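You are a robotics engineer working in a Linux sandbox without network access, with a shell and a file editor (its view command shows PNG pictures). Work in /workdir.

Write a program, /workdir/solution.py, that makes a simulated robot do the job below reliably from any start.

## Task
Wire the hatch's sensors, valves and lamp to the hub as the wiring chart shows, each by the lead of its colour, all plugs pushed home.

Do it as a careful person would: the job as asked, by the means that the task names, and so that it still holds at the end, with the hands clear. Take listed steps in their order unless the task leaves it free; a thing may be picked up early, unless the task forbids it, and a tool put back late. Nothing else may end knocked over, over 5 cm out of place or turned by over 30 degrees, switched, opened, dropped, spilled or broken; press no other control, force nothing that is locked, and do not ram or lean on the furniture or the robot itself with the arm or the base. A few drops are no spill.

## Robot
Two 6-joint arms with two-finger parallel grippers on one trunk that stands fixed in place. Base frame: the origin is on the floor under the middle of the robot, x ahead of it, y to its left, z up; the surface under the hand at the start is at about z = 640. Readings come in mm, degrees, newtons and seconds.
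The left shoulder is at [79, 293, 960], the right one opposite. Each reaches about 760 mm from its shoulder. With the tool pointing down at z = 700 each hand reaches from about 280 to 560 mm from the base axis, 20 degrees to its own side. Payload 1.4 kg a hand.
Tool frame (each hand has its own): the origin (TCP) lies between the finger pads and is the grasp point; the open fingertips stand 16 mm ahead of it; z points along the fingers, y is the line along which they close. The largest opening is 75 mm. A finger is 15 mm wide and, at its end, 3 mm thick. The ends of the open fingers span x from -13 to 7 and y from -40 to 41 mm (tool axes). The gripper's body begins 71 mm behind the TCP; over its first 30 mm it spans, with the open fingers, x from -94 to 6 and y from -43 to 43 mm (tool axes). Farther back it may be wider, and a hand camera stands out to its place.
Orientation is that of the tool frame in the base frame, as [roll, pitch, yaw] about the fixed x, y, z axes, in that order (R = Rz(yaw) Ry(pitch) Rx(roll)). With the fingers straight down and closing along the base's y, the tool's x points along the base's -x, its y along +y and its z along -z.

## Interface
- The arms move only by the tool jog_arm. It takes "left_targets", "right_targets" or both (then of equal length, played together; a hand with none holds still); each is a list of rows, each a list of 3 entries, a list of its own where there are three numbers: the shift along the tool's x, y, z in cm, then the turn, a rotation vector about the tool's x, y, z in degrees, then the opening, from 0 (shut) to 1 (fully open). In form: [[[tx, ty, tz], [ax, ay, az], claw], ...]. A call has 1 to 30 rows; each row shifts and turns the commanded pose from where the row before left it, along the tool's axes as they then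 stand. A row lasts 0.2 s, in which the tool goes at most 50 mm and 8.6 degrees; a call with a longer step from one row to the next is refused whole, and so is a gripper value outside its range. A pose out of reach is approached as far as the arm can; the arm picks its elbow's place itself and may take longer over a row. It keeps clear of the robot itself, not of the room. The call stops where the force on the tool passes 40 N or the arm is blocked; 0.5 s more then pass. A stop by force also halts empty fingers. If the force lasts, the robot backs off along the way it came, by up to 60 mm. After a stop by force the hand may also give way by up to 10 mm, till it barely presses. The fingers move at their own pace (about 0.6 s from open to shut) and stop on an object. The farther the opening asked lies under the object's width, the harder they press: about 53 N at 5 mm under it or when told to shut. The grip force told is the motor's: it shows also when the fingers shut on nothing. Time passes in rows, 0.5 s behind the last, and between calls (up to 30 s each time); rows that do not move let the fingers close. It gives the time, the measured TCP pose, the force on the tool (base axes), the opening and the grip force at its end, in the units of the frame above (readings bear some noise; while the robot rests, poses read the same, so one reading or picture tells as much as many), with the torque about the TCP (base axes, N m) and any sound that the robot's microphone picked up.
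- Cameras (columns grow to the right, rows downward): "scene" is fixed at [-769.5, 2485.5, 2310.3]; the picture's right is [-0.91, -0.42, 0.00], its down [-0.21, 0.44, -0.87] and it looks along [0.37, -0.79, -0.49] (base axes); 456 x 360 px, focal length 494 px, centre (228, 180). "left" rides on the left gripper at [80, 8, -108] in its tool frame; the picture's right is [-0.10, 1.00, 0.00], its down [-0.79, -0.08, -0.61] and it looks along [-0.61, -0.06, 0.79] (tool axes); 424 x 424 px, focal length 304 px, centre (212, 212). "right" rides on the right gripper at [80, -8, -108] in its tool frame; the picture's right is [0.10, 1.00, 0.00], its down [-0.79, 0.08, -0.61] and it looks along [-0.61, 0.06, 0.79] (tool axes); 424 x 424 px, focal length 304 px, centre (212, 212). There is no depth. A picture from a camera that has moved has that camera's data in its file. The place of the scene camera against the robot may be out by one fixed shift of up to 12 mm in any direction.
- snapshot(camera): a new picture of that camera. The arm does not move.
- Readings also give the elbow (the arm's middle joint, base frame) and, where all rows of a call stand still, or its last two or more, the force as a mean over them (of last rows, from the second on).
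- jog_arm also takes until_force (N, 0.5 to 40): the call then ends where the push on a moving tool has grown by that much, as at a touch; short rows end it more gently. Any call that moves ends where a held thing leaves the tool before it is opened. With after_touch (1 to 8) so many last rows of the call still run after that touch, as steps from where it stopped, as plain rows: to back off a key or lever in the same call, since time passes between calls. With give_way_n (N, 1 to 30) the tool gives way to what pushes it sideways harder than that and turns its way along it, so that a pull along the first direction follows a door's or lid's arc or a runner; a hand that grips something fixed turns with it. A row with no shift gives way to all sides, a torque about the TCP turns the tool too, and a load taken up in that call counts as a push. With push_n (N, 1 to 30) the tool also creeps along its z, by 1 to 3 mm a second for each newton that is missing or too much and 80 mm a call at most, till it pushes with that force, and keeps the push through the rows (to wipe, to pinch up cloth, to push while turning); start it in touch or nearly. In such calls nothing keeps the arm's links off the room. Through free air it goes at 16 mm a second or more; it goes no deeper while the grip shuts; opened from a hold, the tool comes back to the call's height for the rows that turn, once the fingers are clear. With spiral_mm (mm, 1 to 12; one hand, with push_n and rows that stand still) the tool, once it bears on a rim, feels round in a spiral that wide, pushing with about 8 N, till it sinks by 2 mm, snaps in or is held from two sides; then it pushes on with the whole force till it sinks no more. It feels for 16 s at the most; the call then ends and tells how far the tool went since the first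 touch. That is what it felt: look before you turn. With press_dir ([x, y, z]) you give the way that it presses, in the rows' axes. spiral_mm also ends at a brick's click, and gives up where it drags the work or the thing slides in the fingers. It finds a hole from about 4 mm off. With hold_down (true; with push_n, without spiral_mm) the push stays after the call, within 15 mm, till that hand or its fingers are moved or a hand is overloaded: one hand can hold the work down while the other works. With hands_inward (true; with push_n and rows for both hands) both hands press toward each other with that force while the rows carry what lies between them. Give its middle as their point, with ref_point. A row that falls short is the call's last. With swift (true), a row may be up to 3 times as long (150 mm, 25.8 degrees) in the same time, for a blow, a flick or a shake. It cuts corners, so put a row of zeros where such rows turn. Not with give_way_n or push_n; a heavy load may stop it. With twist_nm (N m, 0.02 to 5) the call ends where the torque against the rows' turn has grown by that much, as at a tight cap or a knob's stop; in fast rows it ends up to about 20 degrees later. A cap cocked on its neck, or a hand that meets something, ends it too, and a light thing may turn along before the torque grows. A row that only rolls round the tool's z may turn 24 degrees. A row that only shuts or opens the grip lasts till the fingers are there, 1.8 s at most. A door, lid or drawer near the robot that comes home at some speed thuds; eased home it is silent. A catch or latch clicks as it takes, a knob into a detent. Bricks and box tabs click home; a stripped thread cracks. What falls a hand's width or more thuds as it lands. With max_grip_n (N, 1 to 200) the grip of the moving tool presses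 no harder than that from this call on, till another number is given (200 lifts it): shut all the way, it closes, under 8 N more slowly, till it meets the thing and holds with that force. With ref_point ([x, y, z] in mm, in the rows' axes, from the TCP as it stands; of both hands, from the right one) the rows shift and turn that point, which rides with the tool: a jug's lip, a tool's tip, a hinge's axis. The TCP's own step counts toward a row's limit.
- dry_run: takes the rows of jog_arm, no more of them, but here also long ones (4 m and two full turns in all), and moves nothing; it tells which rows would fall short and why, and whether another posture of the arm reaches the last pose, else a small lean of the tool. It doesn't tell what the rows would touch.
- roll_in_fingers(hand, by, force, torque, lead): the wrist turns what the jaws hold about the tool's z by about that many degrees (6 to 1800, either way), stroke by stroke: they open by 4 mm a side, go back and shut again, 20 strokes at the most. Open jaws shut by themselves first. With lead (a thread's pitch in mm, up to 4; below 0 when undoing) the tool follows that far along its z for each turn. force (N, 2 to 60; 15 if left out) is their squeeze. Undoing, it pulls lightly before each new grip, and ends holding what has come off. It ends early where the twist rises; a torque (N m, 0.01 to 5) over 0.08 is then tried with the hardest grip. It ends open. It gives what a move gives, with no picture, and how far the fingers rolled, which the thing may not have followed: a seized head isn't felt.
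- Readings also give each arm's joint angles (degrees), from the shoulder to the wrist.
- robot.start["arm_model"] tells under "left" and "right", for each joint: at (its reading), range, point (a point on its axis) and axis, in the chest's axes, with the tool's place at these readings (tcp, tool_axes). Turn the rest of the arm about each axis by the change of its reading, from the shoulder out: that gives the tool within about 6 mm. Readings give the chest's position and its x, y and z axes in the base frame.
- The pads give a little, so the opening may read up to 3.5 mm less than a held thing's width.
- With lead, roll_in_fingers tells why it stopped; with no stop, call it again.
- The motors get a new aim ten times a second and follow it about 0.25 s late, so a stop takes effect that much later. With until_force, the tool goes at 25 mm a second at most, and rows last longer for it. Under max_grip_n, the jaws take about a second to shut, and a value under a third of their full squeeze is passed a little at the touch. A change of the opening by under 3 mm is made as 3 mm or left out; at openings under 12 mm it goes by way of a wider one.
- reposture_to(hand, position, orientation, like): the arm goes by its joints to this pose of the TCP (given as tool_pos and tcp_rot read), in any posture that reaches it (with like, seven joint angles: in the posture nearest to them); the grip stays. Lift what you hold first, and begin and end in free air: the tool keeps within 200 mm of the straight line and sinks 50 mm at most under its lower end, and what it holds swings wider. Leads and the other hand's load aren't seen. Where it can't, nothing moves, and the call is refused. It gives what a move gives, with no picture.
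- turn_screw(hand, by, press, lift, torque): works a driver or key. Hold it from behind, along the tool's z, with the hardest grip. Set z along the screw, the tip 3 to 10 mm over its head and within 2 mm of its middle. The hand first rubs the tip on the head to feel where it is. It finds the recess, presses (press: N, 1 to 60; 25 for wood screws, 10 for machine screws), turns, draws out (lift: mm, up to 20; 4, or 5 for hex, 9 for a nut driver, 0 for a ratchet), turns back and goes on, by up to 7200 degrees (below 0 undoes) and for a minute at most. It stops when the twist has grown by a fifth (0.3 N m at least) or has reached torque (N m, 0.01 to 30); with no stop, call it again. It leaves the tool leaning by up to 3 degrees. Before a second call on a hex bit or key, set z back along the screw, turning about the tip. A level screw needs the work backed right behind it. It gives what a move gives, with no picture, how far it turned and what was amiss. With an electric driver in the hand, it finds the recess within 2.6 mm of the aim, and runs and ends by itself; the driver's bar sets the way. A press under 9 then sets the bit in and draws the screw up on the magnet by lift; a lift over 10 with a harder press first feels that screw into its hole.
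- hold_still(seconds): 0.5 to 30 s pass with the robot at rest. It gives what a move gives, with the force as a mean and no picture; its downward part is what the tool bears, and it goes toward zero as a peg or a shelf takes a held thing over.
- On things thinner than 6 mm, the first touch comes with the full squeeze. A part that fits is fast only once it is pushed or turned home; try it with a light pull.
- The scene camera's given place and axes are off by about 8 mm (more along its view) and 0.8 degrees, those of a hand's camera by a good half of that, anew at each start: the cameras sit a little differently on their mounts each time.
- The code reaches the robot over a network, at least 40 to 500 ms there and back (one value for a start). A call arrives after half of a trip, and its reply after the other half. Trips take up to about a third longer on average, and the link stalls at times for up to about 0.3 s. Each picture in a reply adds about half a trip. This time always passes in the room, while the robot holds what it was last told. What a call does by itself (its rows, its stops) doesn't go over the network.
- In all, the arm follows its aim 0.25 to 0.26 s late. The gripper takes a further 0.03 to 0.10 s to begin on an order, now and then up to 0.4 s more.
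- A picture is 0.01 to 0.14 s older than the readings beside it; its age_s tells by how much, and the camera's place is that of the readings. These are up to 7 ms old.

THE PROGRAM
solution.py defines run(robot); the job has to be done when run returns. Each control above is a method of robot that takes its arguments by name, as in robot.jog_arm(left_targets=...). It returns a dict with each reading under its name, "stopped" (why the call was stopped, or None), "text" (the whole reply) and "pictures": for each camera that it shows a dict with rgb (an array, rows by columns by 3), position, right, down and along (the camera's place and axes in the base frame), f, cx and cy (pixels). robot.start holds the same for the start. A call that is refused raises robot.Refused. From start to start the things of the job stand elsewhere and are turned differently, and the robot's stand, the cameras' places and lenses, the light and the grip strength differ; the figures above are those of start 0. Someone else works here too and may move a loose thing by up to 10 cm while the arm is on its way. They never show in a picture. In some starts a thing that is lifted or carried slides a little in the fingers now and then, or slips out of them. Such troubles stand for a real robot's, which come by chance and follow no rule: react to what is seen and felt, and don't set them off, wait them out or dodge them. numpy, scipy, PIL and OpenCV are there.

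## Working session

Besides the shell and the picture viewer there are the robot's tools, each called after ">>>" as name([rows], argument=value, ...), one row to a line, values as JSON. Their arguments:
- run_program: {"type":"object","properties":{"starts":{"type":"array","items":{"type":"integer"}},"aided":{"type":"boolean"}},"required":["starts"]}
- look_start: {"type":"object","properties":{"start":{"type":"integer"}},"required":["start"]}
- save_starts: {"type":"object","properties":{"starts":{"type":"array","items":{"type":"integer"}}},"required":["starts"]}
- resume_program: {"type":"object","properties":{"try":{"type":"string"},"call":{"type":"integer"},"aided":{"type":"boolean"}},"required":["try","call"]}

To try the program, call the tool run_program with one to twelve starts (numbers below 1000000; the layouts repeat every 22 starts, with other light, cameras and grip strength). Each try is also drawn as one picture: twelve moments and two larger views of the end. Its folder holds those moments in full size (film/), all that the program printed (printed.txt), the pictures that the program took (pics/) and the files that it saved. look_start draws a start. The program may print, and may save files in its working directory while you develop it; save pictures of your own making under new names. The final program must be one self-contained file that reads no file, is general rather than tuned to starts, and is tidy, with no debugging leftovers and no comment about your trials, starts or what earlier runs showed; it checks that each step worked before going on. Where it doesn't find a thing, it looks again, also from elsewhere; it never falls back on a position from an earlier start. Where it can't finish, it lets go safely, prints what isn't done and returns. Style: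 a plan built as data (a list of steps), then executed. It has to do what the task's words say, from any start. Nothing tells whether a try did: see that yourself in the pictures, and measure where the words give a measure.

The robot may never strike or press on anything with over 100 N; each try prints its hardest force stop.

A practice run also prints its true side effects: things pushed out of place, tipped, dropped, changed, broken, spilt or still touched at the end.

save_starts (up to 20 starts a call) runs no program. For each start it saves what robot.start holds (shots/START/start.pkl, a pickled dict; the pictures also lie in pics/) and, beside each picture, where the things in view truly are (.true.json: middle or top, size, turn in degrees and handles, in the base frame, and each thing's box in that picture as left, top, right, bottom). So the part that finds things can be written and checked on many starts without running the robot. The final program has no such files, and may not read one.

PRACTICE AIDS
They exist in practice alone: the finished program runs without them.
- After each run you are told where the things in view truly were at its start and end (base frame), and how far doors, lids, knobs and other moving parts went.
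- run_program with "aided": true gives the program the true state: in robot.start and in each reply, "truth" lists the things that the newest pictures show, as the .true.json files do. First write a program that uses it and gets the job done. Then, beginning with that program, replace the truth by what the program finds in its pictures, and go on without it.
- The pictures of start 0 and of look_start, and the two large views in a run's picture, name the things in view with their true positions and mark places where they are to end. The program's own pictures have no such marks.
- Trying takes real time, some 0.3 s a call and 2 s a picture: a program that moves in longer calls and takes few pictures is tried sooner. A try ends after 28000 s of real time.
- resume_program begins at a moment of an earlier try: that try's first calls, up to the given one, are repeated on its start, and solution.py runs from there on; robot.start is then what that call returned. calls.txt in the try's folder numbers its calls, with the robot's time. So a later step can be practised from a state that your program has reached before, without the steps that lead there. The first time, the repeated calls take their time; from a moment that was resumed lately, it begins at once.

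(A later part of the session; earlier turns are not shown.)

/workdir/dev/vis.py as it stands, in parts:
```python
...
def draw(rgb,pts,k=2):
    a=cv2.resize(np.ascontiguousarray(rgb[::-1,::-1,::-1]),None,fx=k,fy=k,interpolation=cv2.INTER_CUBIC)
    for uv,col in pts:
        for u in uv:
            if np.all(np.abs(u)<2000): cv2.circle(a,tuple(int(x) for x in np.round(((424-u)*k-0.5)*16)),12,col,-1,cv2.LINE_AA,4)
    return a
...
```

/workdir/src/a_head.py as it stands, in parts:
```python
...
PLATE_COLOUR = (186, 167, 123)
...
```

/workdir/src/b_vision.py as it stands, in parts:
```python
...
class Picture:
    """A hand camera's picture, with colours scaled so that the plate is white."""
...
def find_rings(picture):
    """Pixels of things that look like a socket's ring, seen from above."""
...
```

```bash
cd /workdir; cat > dev/t2.py <<'E'
import pickle,json,sys,time
exec(open('/workdir/src/a_head.py').read()+open('/workdir/src/b_vision.py').read())
sys.path.insert(0,'/workdir/dev')
from vis import nominal,draw
ims=[]
for s,h in((0,'left'),(1,'left'),(8,'right'),(12,'left'),(14,'right'),(15,'right')):
    d=pickle.load(open(f'shots/{s}/start.pkl','rb'))
    c=d['pictures'][h]; p=Picture(c,PLATE_COLOUR)
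    ims.append(draw(c['rgb'],[(find_rings(p)+o,(0,0,255)) for o in([0,0],[1,0],[0,1],[1,1])],1.3)[130:400])
cv2.imwrite('dev/v.png',np.vstack([np.hstack(ims[:3]),np.hstack(ims[3:])]))
E
python3 dev/t2.py
```

```text
(no output)
```

View /workdir/dev/v.png

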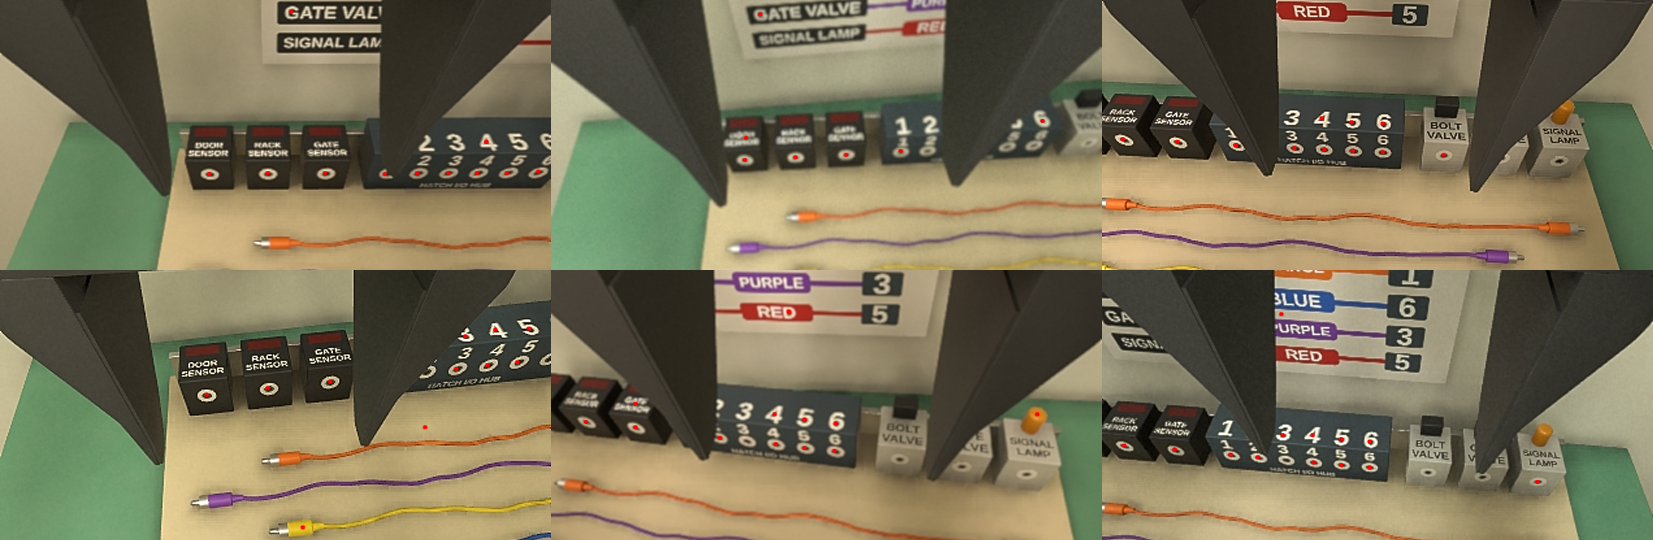

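```bash
cd /workdir; ls; ls dev src runs; cat src/a_head.py; cat src/b_vision.py
```

```text
dev
pics
runs
shots
solution.py
src
start0
dev:
cam0.pkl
col.py
fing.pkl
fing.py
fr.py
geo0.py
geo1.py
kerr.py
kerr2.py
kerr3.py
kin.py
m.py
m2.py
mont.py
reach.py
scene.pkl
scene.py
scene2.pkl
scene2.py
sheet.py
sheet0.png
sheet1.png
sheet2.png
sheet3.png
stiff.py
t1.py
t2.py
v.png
vis.py
zoom.py

runs:
002_start1
003_start1
003_start11
003_start12
003_start8

src:
a_head.py
b_vision.py
"""Wire the hatch's sensors, valves and lamp to the hub as the wiring chart shows.

All work is done in the plate frame: origin in the middle of the plate's top, x towards the row of
devices, y to the left, z up; millimetres and degrees. The arms' readings are too rough for the job,
so every picture is matched to a model of the plate, which tells where the hand truly is and
calibrates the arm. A plug's frame lies in the tip of its pin, with x pointing the way it goes in.
"""
import itertools
from collections import namedtuple

import cv2
import numpy as np
from numpy.linalg import inv, norm
from scipy.ndimage import gaussian_filter1d
from scipy.optimize import linear_sum_assignment
from scipy.spatial.transform import Rotation

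# ---------------------------------------------------------------- what the parts are like

PLATE_HALF = np.array([168.8, 335.0])
PLATE_HEIGHT = 648.0
PLATE_COLOUR = (186, 167, 123)
FACE_X, BACK_X = 106.4, 158.6
SOCKET_Z, RING_OUTER, RING_INNER = 32.7, 9.7, 5.0
DEVICES = {"door sensor": 285.0, "rack sensor": 220.0, "gate sensor": 155.0,
           "bolt valve": -155.0, "gate valve": -220.0, "signal lamp": -285.0}
PORTS = {f"hub port {n}": 34.0 * (3.5 - n) for n in range(1, 7)}
SOCKETS = {**DEVICES, **PORTS}
DEVICE_HALF, DEVICE_TOP, HUB_HALF, HUB_TOP = 24.4, 56.1, 107.3, 68.1

# Lengths along a plug, from the tip of its pin.
PIN_END, COLLAR_END, BODY_END, BOOT_END = 8.0, 17.1, 38.5, 50.0
PLUG_RADIUS, BOOT_RADII = 6.2, (3.6, 2.4)
LEAD_LENGTH = 450.0

# Colours as multiples of the plate's colour.
COLOURS = {"yellow": (1.21, 1.17, 0.40), "orange": (1.20, 0.71, 0.42), "red": (0.95, 0.36, 0.39),
           "purple": (0.73, 0.50, 1.23), "blue": (0.38, 0.60, 1.28), "green": (0.35, 0.79, 0.57)}

# A finger's outline in the tool frame, y counted from its pad: front edge, tip, back edge.
FINGER = np.array([[-46.89, 1.89, -32.94], [-9.11, -0.13, 12.14], [3.38, 0.35, 14.95],
                   [4.73, 2.67, 14.28], [5.10, 7.42, -13.17], [9.27, 21.60, -57.39]])
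FULL_OPENING = 75.0


class Trouble(Exception):
    """A step did not work out."""


# ---------------------------------------------------------------- geometry

def unit(v):
    return v / np.maximum(norm(v, axis=-1, keepdims=True), 1e-9)


def twist(d):
    """The pose(s) for shift and rotation vector d = (x, y, z, rx, ry, rz)."""
    d = np.asarray(d, float)
    pose = np.zeros(d.shape[:-1] + (4, 4))
    turn = Rotation.from_rotvec(d[..., 3:].reshape(-1, 3), degrees=True).as_matrix()
    pose[..., :3, :3] = turn.reshape(d.shape[:-1] + (3, 3))
    pose[..., :3, 3] = d[..., :3]
    pose[..., 3, 3] = 1
    return pose


def untwist(pose):
    turn = Rotation.from_matrix(pose[..., :3, :3].reshape(-1, 3, 3)).as_rotvec(degrees=True)
    return np.concatenate([pose[..., :3, 3], turn.reshape(pose.shape[:-2] + (3,))], axis=-1)


def frame(x=0.0, y=0.0, z=0.0, roll=0.0, pitch=0.0, yaw=0.0):
    pose = np.eye(4)
    pose[:3, :3] = Rotation.from_euler("xyz", [roll, pitch, yaw], degrees=True).as_matrix()
    pose[:3, 3] = x, y, z
    return pose


def frame_of_axes(position, axes):
    pose = frame(*position)
    pose[:3, :3] = Rotation.from_matrix(np.transpose(axes)).as_matrix()
    return pose


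def hand_at(x, y, z, yaw=0.0, tilt=0.0):
    """A tool pose whose fingers point down, then are swung forward by tilt and round by yaw."""
    return frame(x, y, z, pitch=180 - tilt, yaw=yaw)


def carry(pose, points):
    """Points (n, 3) taken through one pose or a stack of poses."""
    return np.asarray(points) @ np.swapaxes(pose[..., :3, :3], -1, -2) + pose[..., None, :3, 3]


def heading(pose):
    return np.degrees(np.arctan2(-pose[0, 1], pose[1, 1]))


def spread(*sigmas):
    return np.diag(np.square(sigmas).astype(float))


def socket_pose(name):
    """The pose of a plug that is home in this socket."""
    return frame(FACE_X + PIN_END, SOCKETS[name], SOCKET_Z)


# ---------------------------------------------------------------- pictures and outlines

CHANNELS = {name: 2 * unit(np.subtract(colour, np.mean(colour))) for name, colour in COLOURS.items()}
CHANNELS["light"] = np.array([0.35, 0.55, 0.10])


class Picture:
    """A hand camera's picture, with colours scaled so that the plate is white."""

    def __init__(self, shot, plate_colour):
        self.rgb = np.asarray(shot["rgb"], np.float32) / np.float32(plate_colour)
        self.focal = shot["f"]
        self.centre = np.array([shot["cx"], shot["cy"]])
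        self.size = np.array(self.rgb.shape[1::-1])
        self.free = np.ones(self.rgb.shape[:2], np.uint8)
        self.view = None

    def channel(self, name):
        return self.rgb @ np.float32(CHANNELS[name])

    def project(self, view, points):
        """Pixels of points; view takes them to the camera's frame."""
        seen = carry(view, points)
        return seen[..., :2] / np.maximum(seen[..., 2:], 1.0) * self.focal + self.centre

    def rays(self, pixels):
        return unit(np.c_[(pixels - self.centre) / self.focal, np.ones(len(pixels))])

    def hide(self, view, points, margin=3):
        """Mark the convex hull of these points as covered."""
        hull = cv2.convexHull(self.project(view, points).clip(-5000, 5000).astype(np.int32))
        cv2.fillConvexPoly(self.free, hull, 0)
        cv2.polylines(self.free, [hull], True, 0, 2 * margin)

    def shows(self, pixels):
        cell = np.clip(pixels, 0, self.size - 1).astype(int)
        inside = np.all((pixels > 3) & (pixels < self.size - 3), axis=-1)
        return inside & (self.free[cell[..., 1], cell[..., 0]] > 0)


def sample(image, pixels):
    """Values of an image at a grid (rows, columns, 2) of pixels."""
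    return cv2.remap(image, np.float32(pixels - 0.5), None, cv2.INTER_LINEAR, borderMode=cv2.BORDER_REPLICATE)


def peaks(image, least, apart, most):
    """Columns and rows of the highest local maxima."""
    rows, columns = np.nonzero((image >= cv2.dilate(image, np.ones((apart, apart)))) & (image > least))
    return np.c_[columns, rows][np.argsort(-image[rows, columns])[:most]]


class Outline:
    """Points on the edges of a thing, each with the edge's course and the side on which a channel falls."""

    def __init__(self):
        self.points = self.courses = self.falls = np.zeros((0, 3))
        self.channels = np.zeros(0, str)

    def add(self, points, courses, falls, channel):
        self.points = np.r_[self.points, points]
        self.courses = np.r_[self.courses, np.broadcast_to(courses, points.shape)]
        self.falls = np.r_[self.falls, np.broadcast_to(falls, points.shape)]
        self.channels = np.r_[self.channels, [channel] * len(points)]

    def line(self, start, end, fall, count, channel="light"):
        self.add(np.linspace(start, end, 2 * count + 1)[1::2], unit(np.subtract(end, start)), fall, channel)

    def arc(self, centre, radius, spokes, falls, channel="light"):
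        """Points of a circle round the x axis."""
        self.add(centre + radius * spokes, np.cross([1, 0, 0], spokes), falls, channel)

    def seen(self, picture, view):
        """Pixels of the points, and the edges' normals there."""
        pixels = picture.project(view, self.points)
        normals = unit(picture.project(view, self.points + 0.1 * self.courses) - pixels)[:, ::-1] * [1, -1]
        falls = picture.project(view, self.points + 0.1 * self.falls) - pixels
        return pixels, normals * np.sign((falls * normals).sum(1, keepdims=True))


def spokes_at(angles):
    angles = np.radians(angles)
    return np.c_[np.zeros(len(angles)), np.cos(angles), np.sin(angles)]


def plate_outline(eye):
    outline = Outline()
    spokes = spokes_at(np.arange(0, 360, 22.5))
    for y in SOCKETS.values():
        outline.arc([FACE_X, y, SOCKET_Z], RING_OUTER, spokes, spokes)
        outline.arc([FACE_X, y, SOCKET_Z], RING_INNER, spokes[::2], -spokes[::2])
    dark_boxes = [(y, DEVICE_HALF, DEVICE_TOP) for name, y in DEVICES.items() if "sensor" in name]
    for y, half, top in dark_boxes + [(0, HUB_HALF, HUB_TOP)]:
        outline.line([FACE_X, y - half, 0], [FACE_X, y + half, 0], [0, 0, 1], round(half / 5))
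        if eye[2] > top + 10:
            outline.line([BACK_X, y - half, top], [BACK_X, y + half, top], [0, 0, -1], round(half / 5))
        for side in (1, -1):
            edge = y + side * half
            if (eye[1] - edge) * side < 0:
                outline.line([FACE_X, edge, 0], [FACE_X, edge, top], [0, -side, 0], 6)
                outline.line([FACE_X, edge, top], [BACK_X, edge, top], [0, -side, 0], 4)
    for name, y in DEVICES.items():
        if "sensor" not in name:
            outline.line([FACE_X, y - DEVICE_HALF, 0], [FACE_X, y + DEVICE_HALF, 0], [0, 0, -1], 5, "blue")
    near, half = -PLATE_HALF[0], PLATE_HALF[1]
    outline.line([near, -half, 0], [near, half, 0], [-1, 0, 0], 30, "red")
    for side in (1, -1):
        outline.line([near, side * half, 0], [FACE_X, side * half, 0], [0, side, 0], 20, "red")
    return outline


def finger_corners(corners, opening):
    return [(corners + [0, opening / 2, 0]) * [1, side, 1] for side in (1, -1)]


def fingers_outline(eye, opening):
    outline = Outline()
    for side, corners in zip((1, -1), finger_corners(FINGER, opening)):
        for start, end, count in zip(corners, corners[1:], (14, 6, 4, 10, 8)):
            outline.line(start, end, side * unit(np.cross(start - eye, end - start)), count)
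    return outline


def plug_outline(eye, colour):
    outline = Outline()
    facing = np.degrees(np.arctan2(eye[2], eye[1]))
    back = np.array([-1.0, 0, 0])
    for start, end, radii, count in ((COLLAR_END + 1, BODY_END - 1, (PLUG_RADIUS, PLUG_RADIUS), 8),
                                     (BODY_END + 5, BOOT_END, (np.mean(BOOT_RADII) + 0.2, BOOT_RADII[1]), 3)):
        grazing = np.degrees(np.arccos(min(radii[0] / norm(eye[1:]), 1)))
        for spoke in spokes_at([facing - grazing, facing + grazing]):
            outline.line(start * back + radii[0] * spoke, end * back + radii[1] * spoke, spoke, count, colour)
    outline.arc(COLLAR_END * back, PLUG_RADIUS, spokes_at(facing + np.linspace(-50, 50, 10)), -back, colour)
    shoulders = facing + 180 * (eye[0] < -BODY_END) + np.array([-72, -61, -50, -40, 40, 50, 61, 72])
    outline.arc(BODY_END * back, PLUG_RADIUS - 0.4, spokes_at(shoulders), back, colour)
    return outline


def plug_hull(pose):
    rim = PLUG_RADIUS * spokes_at(np.arange(0, 360, 30))
    return carry(pose, np.r_[rim - [PIN_END, 0, 0], rim - [BODY_END, 0, 0], rim / 2 - [BOOT_END, 0, 0]])


# ---------------------------------------------------------------- matching outlines to pictures

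Match = namedtuple("Match", "step information share")
EDGE_NOISE = 0.8


def find_edges(picture, channels, pixels, normals, reach):
    """For each point: how far along its normal the edge lies, and how clear it is (0 to 1)."""
    along = np.arange(-reach - 2, reach + 2.01, 0.5)
    profiles = np.zeros((len(pixels), len(along)))
    for name in set(channels):
        image, chosen = picture.channel(name), channels == name
        for aside in (-1, 0, 1):
            middles = pixels[chosen] + aside * normals[chosen, ::-1] * [1, -1]
            profiles[chosen] += sample(image, middles[:, None] + along[:, None] * normals[chosen, None]) / 3
    fall = -2 * gaussian_filter1d(profiles, 1.6, axis=1, order=1, mode="nearest")
    crest = (fall[:, 1:-1] >= fall[:, :-2]) & (fall[:, 1:-1] > fall[:, 2:]) & (np.abs(along[1:-1]) <= reach)
    score = crest * np.sqrt(fall[:, 1:-1].clip(0)) * np.exp(-0.5 * (along[1:-1] / reach) ** 2)
    best = score.argmax(1) + 1
    before, top, after = (fall[np.arange(len(best)), best + k] for k in (-1, 0, 1))
    offsets = along[best] + 0.25 * np.clip((before - after) / np.minimum(before - 2 * top + after, -1e-9), -1, 1)
    return offsets, (score.max(1) > 0) * np.clip((top - 0.015) / 0.04, 0, 1)


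def rate_views(picture, outline, views, blur):
    """How well the outline fits the picture under each of many similar views."""
    pixels, normals = outline.seen(picture, views[0])
    near = np.all((pixels > -60) & (pixels < picture.size + 60), axis=1)
    scores = np.zeros(len(views))
    for name in set(outline.channels[near]):
        chosen = near & (outline.channels == name)
        slope = -blur * np.dstack(np.gradient(cv2.GaussianBlur(picture.channel(name), (0, 0), blur))[::-1])
        slope *= picture.free[..., None] / np.sqrt((slope ** 2).sum(2, keepdims=True) + 0.05 ** 2)
        slope = np.pad(slope, ((1, 1), (1, 1), (0, 0)))
        cells = np.clip(picture.project(views, outline.points[chosen]) + 1, 0, picture.size + 1).astype(int)
        agreement = np.einsum("vpk,pk->vp", slope[cells[..., 1], cells[..., 0]], normals[chosen])
        scores += (agreement * np.abs(agreement)).sum(1)
    return scores


def match(picture, outline_from, view_for, doubt):
    """Find the step (six numbers, with covariance doubt) for which view_for(step) lays an outline on the picture.

    Also gives the information that the edges hold on the step, and the share of them that was found.
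    """
    def outline_at(step):
        views = view_for(step + np.r_[np.zeros((1, 6)), 0.01 * np.eye(6)])
        outline = outline_from(inv(views[0])[:3, 3])
        pixels, normals = outline.seen(picture, views[0])
        slopes = ((picture.project(views[1:], outline.points) - pixels) * normals).sum(2).T / 0.01
        return outline, pixels, normals, slopes, picture.shows(pixels)

    step, prior = np.zeros(6), inv(doubt)
    outline, _, _, slopes, shown = outline_at(step)
    if shown.sum() < 6:
        return Match(step, np.zeros((6, 6)), 0.0)
    scatter = np.percentile(np.sqrt(((slopes[shown] @ doubt) * slopes[shown]).sum(1)), 80)
    dice, parents, scale = np.random.default_rng(0), step[None], 1.3
    while scatter * scale > 1.5:
        count = int(np.clip(150 * scatter * scale, 400, 3000))
        trials = np.resize(parents, (count, 6)) + scale * dice.multivariate_normal(np.zeros(6), doubt, count)
        trials = np.r_[parents, trials]
        scores = rate_views(picture, outline, view_for(trials), np.clip(scatter * scale / 5, 1.2, 3.5))
        parents = trials[np.argsort(0.1 * ((trials @ prior) * trials).sum(1) - scores)[:8]]
        scale *= 0.4
    step = parents[0]
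    for reach in (5, 3, 2, 2):
        outline, pixels, normals, slopes, shown = outline_at(step)
        offsets, clear = find_edges(picture, outline.channels, pixels, normals, reach)
        change = np.zeros(6)
        for _ in range(4):
            misfit = offsets - slopes @ change
            weights = shown * clear / (1 + (misfit / (0.3 * reach)) ** 2) / EDGE_NOISE ** 2
            information = (slopes.T * weights) @ slopes
            change = np.linalg.solve(information + prior, (slopes.T * weights) @ offsets - prior @ step)
        step = step + change
    return Match(step, information, (shown & (clear > 0.1) & (np.abs(misfit) < 1.2)).sum() / max(shown.sum(), 6))


def find_rings(picture):
    """Pixels of things that look like a socket's ring, seen from above."""
    light = picture.channel("light")
    likeness = np.zeros_like(light)
    for radius, squash in itertools.product((5, 6, 7.2, 8.6, 10.4), (0.65, 0.85)):
        half = int(1.4 * radius)
        down, across = np.mgrid[-half:half + 1, -half:half + 1]
        distance = np.hypot(across, down / squash) / radius
        ring = cv2.GaussianBlur(np.float32(np.select([distance < 0.45, distance < 1], [0, 1], 0.35)), (0, 0), 0.9)
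        found = cv2.matchTemplate(light, ring, cv2.TM_CCOEFF_NORMED)
        likeness = np.maximum(likeness, np.pad(found, half))
    return peaks(likeness * picture.free, 0.45, 11, 14) + 0.5


def find_plate(picture, camera):
    """The view of the plate, from pairs of rings and the camera's rough pose in the base frame; or None."""
    rays = picture.rays(find_rings(picture)) @ camera[:3, :3].T
    rays = rays[rays[:, 2] < -0.2]
    spots = rays * (PLATE_HEIGHT + SOCKET_Z - camera[2, 3]) / rays[:, 2:]
    row = sorted(SOCKETS.values())
    outline = plate_outline(np.array([-150.0, 0, 400]))
    guesses = []
    for (right, left), (right_y, left_y) in itertools.product(itertools.permutations(spots, 2), zip(row, row[1:])):
        if abs((left - right)[0]) > 0.4 * (left - right)[1] or not 0.78 < norm(left - right) / (left_y - right_y) < 1.28:
            continue
        views = []
        for rise, pitch in itertools.product((0, -0.05, 0.05, -0.1, 0.1), (0, -3, 3, -6, 6, -9, 9)):
            between = left * (1 + rise * norm(left - right) / norm(left)) - right
            y_axis = unit(between)
            x_axis = unit(np.cross(y_axis, [0, 0, 1]))
            ring = frame_of_axes(camera[:3, 3] + right * (left_y - right_y) / norm(between),
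                                 [x_axis, y_axis, np.cross(x_axis, y_axis)])
            views.append(inv(camera) @ ring @ frame(pitch=pitch) @ frame(-FACE_X, -right_y, -SOCKET_Z))
        guesses += views
    if not guesses:
        return None
    guesses = np.array(guesses)
    best_share, best_view = 0.6, None
    for view in guesses[np.argsort(-rate_views(picture, outline, guesses, 2.0))[:5]]:
        def view_for(step):
            return view @ frame(x=FACE_X) @ twist(step) @ frame(x=-FACE_X)
        found = match(picture, plate_outline, view_for, spread(4, 4, 4, 2, 3, 2))
        if found.share > best_share:
            best_share, best_view = found.share, view_for(found.step)
    return best_view
```

```bash
cd /workdir; cat solution.py; cat dev/kin.py; cat dev/geo0.py; cat dev/t1.py; cat dev/vis.py; cat dev/mont.py
```

```text
import numpy as np, pickle, os, time
from scipy.spatial.transform import Rotation as Rot
from scipy.optimize import least_squares
np.set_printoptions(precision=1,suppress=True,linewidth=200)
DOWN=np.diag([-1.,1,-1])
LX=dict(green=-144,red=-108,blue=-72,yellow=-36,purple=0,orange=36)
LY=dict(green=35,red=-35,blue=35,yellow=-35,purple=35,orange=-35)
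def plate_pose(things):
    P=[t for t in things if t['name'].endswith('plug')]
    ym=np.mean([t['centre'][1] for t in things if t['name'].endswith('lead')])
    A=[];B=[]
    for t in P:
        c=t['name'].split()[0]; s=1 if t['centre'][1]>ym else -1
        A.append([LX[c],LY[c]+s*246.8]);B.append(t['centre'][:2])
    A=np.array(A);B=np.array(B)
    def f(x):
        c,s=np.cos(x[2]),np.sin(x[2]); return (A@np.array([[c,s],[-s,c]])+x[:2]-B).ravel()
    r=least_squares(f,[400,0,0]); T=np.eye(4); T[:3,:3]=Rot.from_euler('z',r.x[2]).as_matrix(); T[:3,3]=[r.x[0],r.x[1],648]
    return T
def ori(yaw,tilt):
    return Rot.from_euler('z',yaw,degrees=True).as_matrix()@Rot.from_euler('y',-tilt,degrees=True).as_matrix()@DOWN
LOG=[]
H=('left','right')
def run(robot):
    t00=time.time(); print('T0',t00, os.path.exists('/workdir/dev'))
    Tp=plate_pose(robot.start['truth'])
    cmd={h:[np.array(robot.start[h+'_tool_pos']),Rot.from_euler('xyz',robot.start[h+'_tcp_rot'],degrees=True).as_matrix()] for h in H}
    def move(T,g=1.0,idle=2):
        n=1;W={}
        for h,(p,yaw,tilt) in T.items():
            p=Tp[:3,:3]@np.array(p,float)+Tp[:3,3]; R=Tp[:3,:3]@ori(yaw,tilt); p0,R0=cmd[h]
            rv=Rot.from_matrix(R0.T@R).as_rotvec(degrees=True); W[h]=p,R,rv
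            n=int(max(n,np.ceil(np.linalg.norm(p-p0)/40),np.ceil(np.linalg.norm(rv)/8)))
        A={}
        for h,(p,R,rv) in W.items():
            rows=[];p0,Rc=cmd[h]
            for i in range(n):
                rows.append([list(Rc.T@(p-p0)/n/10),list(rv/n),g]); Rc=Rc@Rot.from_rotvec(rv/n,degrees=True).as_matrix()
            A[h+'_targets']=rows+[[[0,0,0],[0,0,0],g]]*idle
        if n>1:
            t=time.time();d=robot.dry_run(**A)
            if 'short' in d['text']: print('SKIP',T,d['text']); return None
            print('dry',time.time()-t,d['text'])
        t=time.time()
        r=robot.jog_arm(**A)
        for h,(p,R,rv) in W.items():
            cmd[h]=[p,R]
            Rm=Rot.from_euler('xyz',r[h+'_tcp_rot'],degrees=True).as_matrix()
            print(h,n,'t',r['time_s'],'real %.1f'%(time.time()-t),p,'err',np.array(r[h+'_tool_pos'])-p,Rot.from_matrix(Rm@R.T).as_rotvec(degrees=True),r[h+'_ft_force'],r['stopped'],r[h+'_joint angles'])
            if np.linalg.norm(np.array(r[h+'_tool_pos'])-p)>20: cmd[h]=[np.array(r[h+'_tool_pos']),Rm]
        r['cmd']={h:list(cmd[h]) for h in H}
        LOG.append(r)
        return r
    def snap(*cs):
        for c in cs: LOG.append(robot.snapshot(camera=c))
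    def both(p,yaw,tilt,**k):
        return move({'left':(p,yaw,tilt),'right':([p[0],-p[1],p[2]],-yaw,tilt)},**k)
    LOG.append(robot.start)
    for p,yaw,tilt in [([-40,170,200],0,0),([-40,170,120],-25,20),([0,150,100],-30,30),([20,220,80],0,30),([50,280,60],0,30),([0,240,90],-40,15),([0,200,90],35,20),([20,200,60],80,25),([-120,250,70],80,25),([-120,220,100],10,25),([60,160,50],0,30)]:
        if both(p,yaw,tilt): snap(*H)
    for g in (0.17,0.5):
        both([0,160,120],0,0,g=g); snap(*H)
    p=np.array([60.,220,45])
    both(p,0,30); snap(*H)
    for ax in (1,2,0):
        for d in (2,2,2,-2,-2,-2,-2):
            p[ax]+=d; both(p,0,30)
            if ax<2: snap('left')
    pickle.dump((Tp,LOG),open('log.pkl','wb'))
    print('T1',time.time())
import numpy as np
from scipy.spatial.transform import Rotation as Rot
J6=[0,1,3,4,5,6]
class Chain:
    def __init__(s,m,origin):
        s.at=np.radians(np.array(m['at'])[J6]); s.pt=np.array(m['point'])[J6]+origin; ax=np.array(m['axis'])[J6]; s.ax=ax/np.linalg.norm(ax,axis=1)[:,None]
        s.rng=np.radians(np.array(m['range'])[J6]); s.T0=np.eye(4); s.T0[:3,:3]=Rot.from_matrix(np.array(m['tool_axes']).T).as_matrix(); s.T0[:3,3]=np.array(m['tcp'])+origin
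    def fk(s,q):
        M=np.eye(4); P=[];A=[]
        for j in range(6):
            P.append(M[:3,:3]@s.pt[j]+M[:3,3]); A.append(M[:3,:3]@s.ax[j])
            E=np.eye(4); E[:3,:3]=Rot.from_rotvec(s.ax[j]*(q[j]-s.at[j])).as_matrix(); E[:3,3]=s.pt[j]-E[:3,:3]@s.pt[j]; M=M@E
        T=M@s.T0; P=np.array(P);A=np.array(A)
        return T,np.vstack([np.cross(A,T[:3,3]-P).T,A.T]),P,A
    def ik(s,T,q):
        q=q.copy()
        for i in range(20):
            F,J,_,_=s.fk(q); e=np.r_[T[:3,3]-F[:3,3],Rot.from_matrix(T[:3,:3]@F[:3,:3].T).as_rotvec()]
            d=np.linalg.solve(J,e); q+=d/max(1,np.abs(d).max()/0.5)
            if np.abs(d).max()<1e-6: break
        return q
def mk(p,R):
    T=np.eye(4);T[:3,:3]=R;T[:3,3]=p;return T
def toolT(r,h): return mk(r[h+'_tool_pos'],Rot.from_euler('xyz',r[h+'_tcp_rot'],degrees=True).as_matrix())
def joints(r,h): return np.radians(np.array(r[h+'_joint angles'])[J6])
import pickle, json, numpy as np, cv2
from scipy.spatial.transform import Rotation as Rot
from scipy.optimize import least_squares
np.set_printoptions(precision=2,suppress=True,linewidth=200)
LX=dict(green=-144,red=-108,blue=-72,yellow=-36,purple=0,orange=36)
LY=dict(green=35,red=-35,blue=35,yellow=-35,purple=35,orange=-35)
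def plate_pose(things):
    P=[t for t in things if t['name'].endswith('plug')]
    ym=np.mean([t['centre'][1] for t in things if t['name'].endswith('lead')])
    A=[];B=[]
    for t in P:
        c=t['name'].split()[0]; s=1 if t['centre'][1]>ym else -1
        A.append([LX[c],LY[c]+s*246.8]);B.append(t['centre'][:2])
    A=np.array(A);B=np.array(B)
    def f(x):
        c,s=np.cos(x[2]),np.sin(x[2]); return (A@np.array([[c,s],[-s,c]])+x[:2]-B).ravel()
    r=least_squares(f,[400,0,0]); T=np.eye(4); T[:3,:3]=Rot.from_euler('z',r.x[2]).as_matrix(); T[:3,3]=[r.x[0],r.x[1],648]
    return T,np.abs(r.fun).max()
def camT(c):
    T=np.eye(4); u,_,v=np.linalg.svd(np.array([c['right'],c['down'],c['along']]).T); T[:3,:3]=u@v; T[:3,3]=c['position']; return T
def proj(T,P,f=303.5):
    q=(np.asarray(P,float)-T[:3,3])@T[:3,:3]; return q[...,:2]/q[...,2:]*f+212
def pert(T,x):
    D=np.eye(4); D[:3,:3]=Rot.from_rotvec(x[3:6],degrees=True).as_matrix()@T[:3,:3]; D[:3,3]=T[:3,3]+x[:3]; return D
if __name__=='__main__':
  out={}
  for s in range(20):
    d=pickle.load(open(f'shots/{s}/start.pkl','rb'))
    for h in('left','right'):
        th=json.load(open(f'shots/{s}/pics/000_{h}.true.json'))['things']
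        Tp,e=plate_pose(th)
        P=[t for t in th if t['name'].endswith('plug') and 'box' in t and min(t['box'])>0 and max(t['box'])<424]
        X=np.array([t['centre'] for t in P]); U=np.array([[(t['box'][0]+t['box'][2])/2,(t['box'][1]+t['box'][3])/2] for t in P])
        T=camT(d['pictures'][h])
        r=least_squares(lambda x:np.r_[(proj(pert(T,x),X)-U).ravel(),x[:3]/8,x[3:]/4],np.zeros(6))
        print(s,h,Tp[:2,3],'%.1f'%np.degrees(np.arctan2(Tp[1,0],Tp[0,0])),'%.1f'%e,len(P),r.x,'%.1f'%np.abs(r.fun[:-6]).max(),(proj(T,X)-U).mean(0))
        out[s,h]=np.linalg.inv(Tp)@pert(T,r.x)
  pickle.dump(out,open('dev/cam0.pkl','wb'))
import pickle,json,sys,time
exec(open('/workdir/src/a_head.py').read()+open('/workdir/src/b_vision.py').read())
np.set_printoptions(precision=1,suppress=True,linewidth=200)
sys.path.insert(0,'/workdir/dev')
from vis import nominal
C=pickle.load(open('dev/cam0.pkl','rb'))
for s in range(20):
    d=pickle.load(open(f'shots/{s}/start.pkl','rb'))
    for h in('left','right'):
        t=time.time()
        c=d['pictures'][h]; p=Picture(c,PLATE_COLOUR); N=nominal(h)
        m=match(p,lambda e:fingers_outline(e,74.9),lambda s:inv(N@twist(s)),spread(2.5,2.5,7,.5,.5,.5)); N=N@twist(m.step)
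        for cs in finger_corners(np.r_[FINGER,[[-70,0,-60],[9,22,-64]]],74.9): p.hide(inv(N),cs)
        p.hide(inv(N),[[9,90,-57],[9,-90,-57],[-30,-90,-110],[-30,90,-110]])
        v=find_plate(p,frame_of_axes(c['position'],[c['right'],c['down'],c['along']]))
        print(s,h,m.step,'%.2f'%m.share,None if v is None else untwist(v@C[s,h]),'%.1f'%(time.time()-t))
import sys,pickle,json; sys.path.insert(0,'/workdir/dev')
import numpy as np, cv2
from scipy.ndimage import gaussian_filter1d
from scipy.optimize import least_squares
from kin import *
from geo0 import camT,proj,pert,plate_pose,LX,LY
np.set_printoptions(precision=2,suppress=True,linewidth=200)
inv=np.linalg.inv
def sample(field,uv):
    s=uv.shape[:-1]; m=(uv.reshape(-1,s[-1],2)-0.5).astype(np.float32)
    return cv2.remap(field,m,None,cv2.INTER_LINEAR,borderMode=cv2.BORDER_REPLICATE).reshape(s+field.shape[2:])
def edges(field,uv,n,reach):
    "strongest fall of field along n"
    t=np.arange(-reach-2,reach+2.01,0.5); tan=n[:,::-1]*[1,-1]
    prof=sum(sample(field,(uv+k*tan)[:,None]+t[:,None]*n[:,None]) for k in(-1,0,1))/3
    g=-2*gaussian_filter1d(prof,1.6,axis=1,order=1,mode='nearest')
    pk=(g[:,1:-1]>=g[:,:-2])&(g[:,1:-1]>g[:,2:])
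    sc=np.where(pk&(np.abs(t[1:-1])<=reach),g[:,1:-1]*np.exp(-0.5*(t[1:-1]/reach)**2),0); i=sc.argmax(1)+1; r=np.arange(len(uv))
    a,b,c=g[r,i-1],g[r,i],g[r,i+1]
    off=t[i]+0.25*np.clip((a-c)/np.minimum(a-2*b+c,-1e-9),-1,1)
    return off,np.where(sc.max(1)>0,b,0)
def unit(v): return v/np.linalg.norm(v,axis=-1,keepdims=True)
def grey(rgb): return rgb.astype(np.float32)@np.float32([.3,.59,.11])
def draw(rgb,pts,k=2):
    a=cv2.resize(np.ascontiguousarray(rgb[::-1,::-1,::-1]),None,fx=k,fy=k,interpolation=cv2.INTER_CUBIC)
    for uv,col in pts:
        for u in uv:
            if np.all(np.abs(u)<2000): cv2.circle(a,tuple(int(x) for x in np.round(((424-u)*k-0.5)*16)),12,col,-1,cv2.LINE_AA,4)
    return a
def nominal(h):
    s=1 if h=='left' else -1
    al=unit(np.array([-0.6087,-0.0605*s,0.7911])); rt=np.array([-0.0985*s,0.9951,0]); rt=unit(rt-al*(rt@al))
    return mk([79.85,7.8*s,-107.9],np.array([rt,np.cross(al,rt),al]).T)
import sys,cv2,numpy as np,glob,os
def mont(files,out,cols=3,scale=1.0,flip=True):
    ims=[]
    for f in files:
        a=cv2.imread(f)
        if flip and 'scene' not in f and '/pics/' in os.path.abspath(f): a=a[::-1,::-1].copy()
        b=np.zeros((424,424,3),np.uint8)
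        if a.shape[:2]!=(424,424):
            k=424/max(a.shape[:2]); a=cv2.resize(a,None,fx=k,fy=k,interpolation=cv2.INTER_AREA)
        b[:a.shape[0],:a.shape[1]]=a[:424,:424]
        b=cv2.resize(b,None,fx=scale,fy=scale,interpolation=cv2.INTER_CUBIC if scale>1 else cv2.INTER_AREA)
        cv2.putText(b,os.path.basename(f)[:-4],(3,12),0,0.45,(0,255,255),1)
        ims.append(b)
    while len(ims)%cols: ims.append(ims[0]*0)
    cv2.imwrite(out,np.vstack([np.hstack(ims[i:i+cols]) for i in range(0,len(ims),cols)]))
if __name__=='__main__':
    mont(sys.argv[3:],'/workdir/dev/v.png',int(sys.argv[1]),float(sys.argv[2]))
```

View /workdir/start0/pics/000_scene.png

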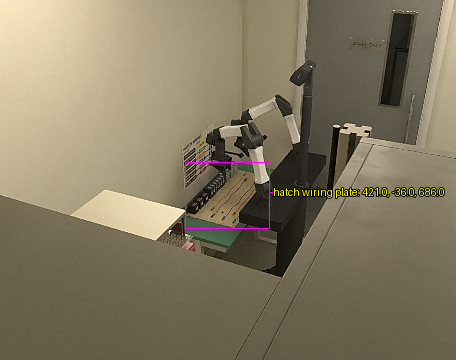

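```bash
cd /workdir; python dev/mont.py 3 1.2 shots/1/pics/000_left.png shots/1/pics/000_right.png shots/5/pics/000_left.png shots/8/pics/000_right.png shots/14/pics/000_right.png shots/15/pics/000_right.png; cat dev/kerr3.py; cat dev/reach.py; cat dev/t2.py; python -c "
import pickle
d=pickle.load(open('shots/1/start.pkl','rb'))
print(d['arm_model']); print(d.keys())
import json
print(json.load(open('shots/1/pics/000_left.true.json'))['things'][:5])
"
```

```text
from scene import *
g,D=pickle.load(open('dev/scene2.pkl','rb'))
np.set_printoptions(precision=2,suppress=True,linewidth=220,floatmode='fixed',sign=' ')
def torques(P,A,T):
    com=[(P[1]+P[2])/2,(P[2]+P[3])/2,(P[3]+P[4])/2,P[5],P[5]+T[:3,2]*50]; m=[1.3,1.0,.45,.35,.6]; first=[1,2,3,4,5]
    return np.array([sum(mm*np.cross(c-P[j],[0,0,-9.81e-3])@A[j] for c,mm,f in zip(com,m,first) if f>=j) for j in range(6)])
Z=np.zeros((3,3));I3=np.eye(3)
ALL={}
for s in(1,8,11,12):
  for h in('left','right'):
    S=[d for d in D if d['s']==s and d['h']==h][:14]; C=Chain(S[0]['start']['arm_model'][h],np.array(S[0]['start']['chest position']))
    Tm=pert(nominal(h),XF[s,h]); B=[];Y=[]
    for d in S:
        d['T'][:3,3]/=1.0036
        q=joints(d['last'],h); F,J,P,A=C.fk(q); tau=torques(P,A,F)
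        Tr=d['Tp']@d['Tr']@inv(nominal(h)); Tt=d['Tp']@d['T']@inv(Tm); R=Tr[:3,:3]
        Y.append(np.r_[Tt[:3,3]-Tr[:3,3],Rot.from_matrix(Tt[:3,:3]@R.T).as_rotvec(degrees=True)])
        J=J*np.r_[[np.pi/180]*3,1,1,1][:,None]
        B.append(dict(off=J*5,rot=J*np.r_[0,0,0,1,1,1][:,None]*5,base=np.vstack([I3,Z])*20,tool=np.block([[R*3,Z],[Z,R*.7]]),sag=J*tau*.5,gain=J*(q-C.at)*3,tl=np.block([[R*15],[Z]])))
    ALL[s,h]=B,np.array(Y)
    if h=='left' and s in(1,11):
        for d,y in zip(S,Y): print(np.degrees(joints(d['last'],h)).round(),y)
for names in(['off','tool'],['off','tool','rot'],['off','tool','base'],['off','tool','gain'],['off','tool','base','sag']):
    print(names);R_=[]
    for k,(B,Y) in ALL.items():
        w=1/np.array([.7,.7,.7,.2,.2,.2]); A=np.vstack([np.hstack([b[n] for n in names])*w[:,None] for b in B]); y=(Y*w).ravel()
        x=np.linalg.solve(A.T@A+np.eye(A.shape[1]),A.T@y); e=(y-A@x).reshape(-1,6)/w; R_.append(e)
        if names[-1]=='base' or names[-1]=='rot': print('  ',k,np.sqrt((e**2).mean(0)),x[:6]*5,x[6:9]*3,x[9:12]*.7,x[12:]*(20 if names[-1]=='base' else 5))
    print(np.sqrt((np.vstack(R_)**2).mean(0)))
from vis import *
DOWN=np.diag([-1.,1,-1])
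def ori(yaw,tilt): return Rot.from_euler('z',yaw,degrees=True).as_matrix()@Rot.from_euler('y',-tilt,degrees=True).as_matrix()@DOWN
SY=[285,220,155,85,51,17,-17,-51,-85,-155,-220,-285]
for s in (3,5,9,12,17,18,19):
    d=pickle.load(open(f'shots/{s}/start.pkl','rb')); Tp,_=plate_pose(json.load(open(f'shots/{s}/pics/000_left.true.json'))['things'])
    for h in('left','right'):
        C=Chain(d['arm_model'][h],np.array(d['chest position']))
        def f(p,yaw):
            T=Tp@mk(p,ori(yaw,30)); q=C.ik(T,np.radians([20,40,110,0,90,0.])); ok=np.linalg.norm(C.fk(q)[0]-T)<.1 and np.all(q>C.rng[:,0]) and np.all(q<C.rng[:,1])
            return ('%3d'%np.degrees(q[2])+('/%4d'%np.degrees(q[5]) if yaw else '')) if ok else '  -'+('     ' if yaw else '')
        print('%2d'%s,h[0],'sock',' '.join(f([88,y,42],0) for y in SY),'| L',' '.join(f([LX[c],LY[c]+237,16],90) for c in('orange','purple','red','green')),'| R',' '.join(f([LX[c],LY[c]-237,16],-90) for c in('orange','purple','red','green')))
import pickle,json,sys,time
exec(open('/workdir/src/a_head.py').read()+open('/workdir/src/b_vision.py').read())
sys.path.insert(0,'/workdir/dev')
from vis import nominal,draw
ims=[]
for s,h in((0,'left'),(1,'left'),(8,'right'),(12,'left'),(14,'right'),(15,'right')):
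    d=pickle.load(open(f'shots/{s}/start.pkl','rb'))
    c=d['pictures'][h]; p=Picture(c,PLATE_COLOUR)
    ims.append(draw(c['rgb'],[(find_rings(p)+o,(0,0,255)) for o in([0,0],[1,0],[0,1],[1,1])],1.3)[130:400])
cv2.imwrite('dev/v.png',np.vstack([np.hstack(ims[:3]),np.hstack(ims[3:])]))
{'left': {'at': [29.79, 14.26, 0.0, 81.04, 81.81, 90.41, 29.26], 'range': [[-148.0, 173.0], [-88.0, 118.0], [0.0, 0.0], [2.0, 175.0], [-88.0, 88.0], [2.0, 178.0], [-118.0, 118.0]], 'point': [[60.0, 300.0, -40.9], [77.3, 290.0, 0.0], [77.3, 290.0, 0.0], [133.8, 257.7, 255.9], [350.3, 133.8, 293.0], [387.8, 112.3, 221.1], [355.2, 131.3, 183.8]], 'axis': [[0.0, 0.0, -1.0], [0.4968, 0.8679, 0.0], [0.0, 0.0, 0.0], [0.4968, 0.8679, 0.0], [0.4968, 0.8679, 0.0], [0.8668, -0.4962, 0.0504], [-0.0473, 0.0188, 0.9987]], 'slides': [False, False, False, False, False, False, False], 'tcp': [317.5, 129.2, 50.9], 'tool_axes': [[-0.9988, 0.0085, -0.0475], [0.0094, 0.9998, -0.0184], [0.0473, -0.0188, -0.9987]]}, 'right': {'at': [32.17, 17.67, 0.0, 84.21, 77.8, 89.55, 31.69], 'range': [[-148.0, 173.0], [-88.0, 118.0], [0.0, 0.0], [2.0, 175.0], [-88.0, 88.0], [2.0, 178.0], [-118.0, 118.0]], 'point': [[60.0, -300.0, -40.9], [76.9, -289.3, 0.0], [76.9, -289.3, 0.0], [144.8, -246.7, 251.5], [358.2, -112.4, 259.8], [392.0, -91.2, 186.0], [358.6, -111.9, 150.5]], 'axis': [[0.0, 0.0, 1.0], [-0.5324, 0.8465, 0.0], [0.0, 0.0, 0.0], [-0.5324, 0.8465, 0.0], [-0.5324, 0.8465, 0.0], [-0.8465, -0.5324, -0.0056], [0.0006, 0.0097, -1.0]], 'slides': [False, False, False, False, False, False, False], 'tcp': [314.6, -111.0, 19.5], 'tool_axes': [[-1.0, -0.0084, -0.0007], [-0.0084, 0.9999, 0.0097], [0.0006, 0.0097, -1.0]]}}
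dict_keys(['stopped', 'text', 'time_s', 'left_tool_pos', 'left_tcp_rot', 'left_ft_force', 'left_moment', 'left_gripper_width', 'left_grasp_force', 'left_joint angles', 'left_elbow', 'right_tool_pos', 'right_tcp_rot', 'right_ft_force', 'right_moment', 'right_gripper_width', 'right_grasp_force', 'right_joint angles', 'right_elbow', 'chest position', 'chest axes', 'head pan, tilt', 'pictures', 'arm_model'])
[{'name': 'yellow lead', 'centre': [372.0, -66.0, 650.0], 'corners': [[380.0, 157.0, 654.0], [363.0, -290.0, 654.0], [363.0, -290.0, 654.0], [380.0, 157.0, 654.0]], 'top_z': 654.0, 'box': [0, 110, 212, 126]}, {'name': 'yellow plug', 'centre': [381.0, 180.0, 654.0], 'size': [13.0, 13.0, 50.0], 'yaw': 178.0, 'tilt': 90, 'foot_top_z': [648.0, 661.0], 'box': [212, 107, 245, 117]}, {'name': 'yellow plug', 'centre': [362.0, -313.0, 654.0], 'size': [13.0, 13.0, 50.0], 'yaw': -179.0, 'tilt': 90, 'foot_top_z': [648.0, 661.0]}, {'name': 'green lead', 'centre': [267.0, 8.0, 650.0], 'corners': [[275.0, 231.0, 654.0], [258.0, -216.0, 654.0], [258.0, -216.0, 654.0], [275.0, 231.0, 654.0]], 'top_z': 654.0, 'box': [0, 22, 263, 44]}, {'name': 'green plug', 'centre': [276.0, 254.0, 654.0], 'size': [13.0, 13.0, 50.0], 'yaw': 179.0, 'tilt': 90, 'foot_top_z': [648.0, 661.0], 'box': [262, 18, 301, 31]}]
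```

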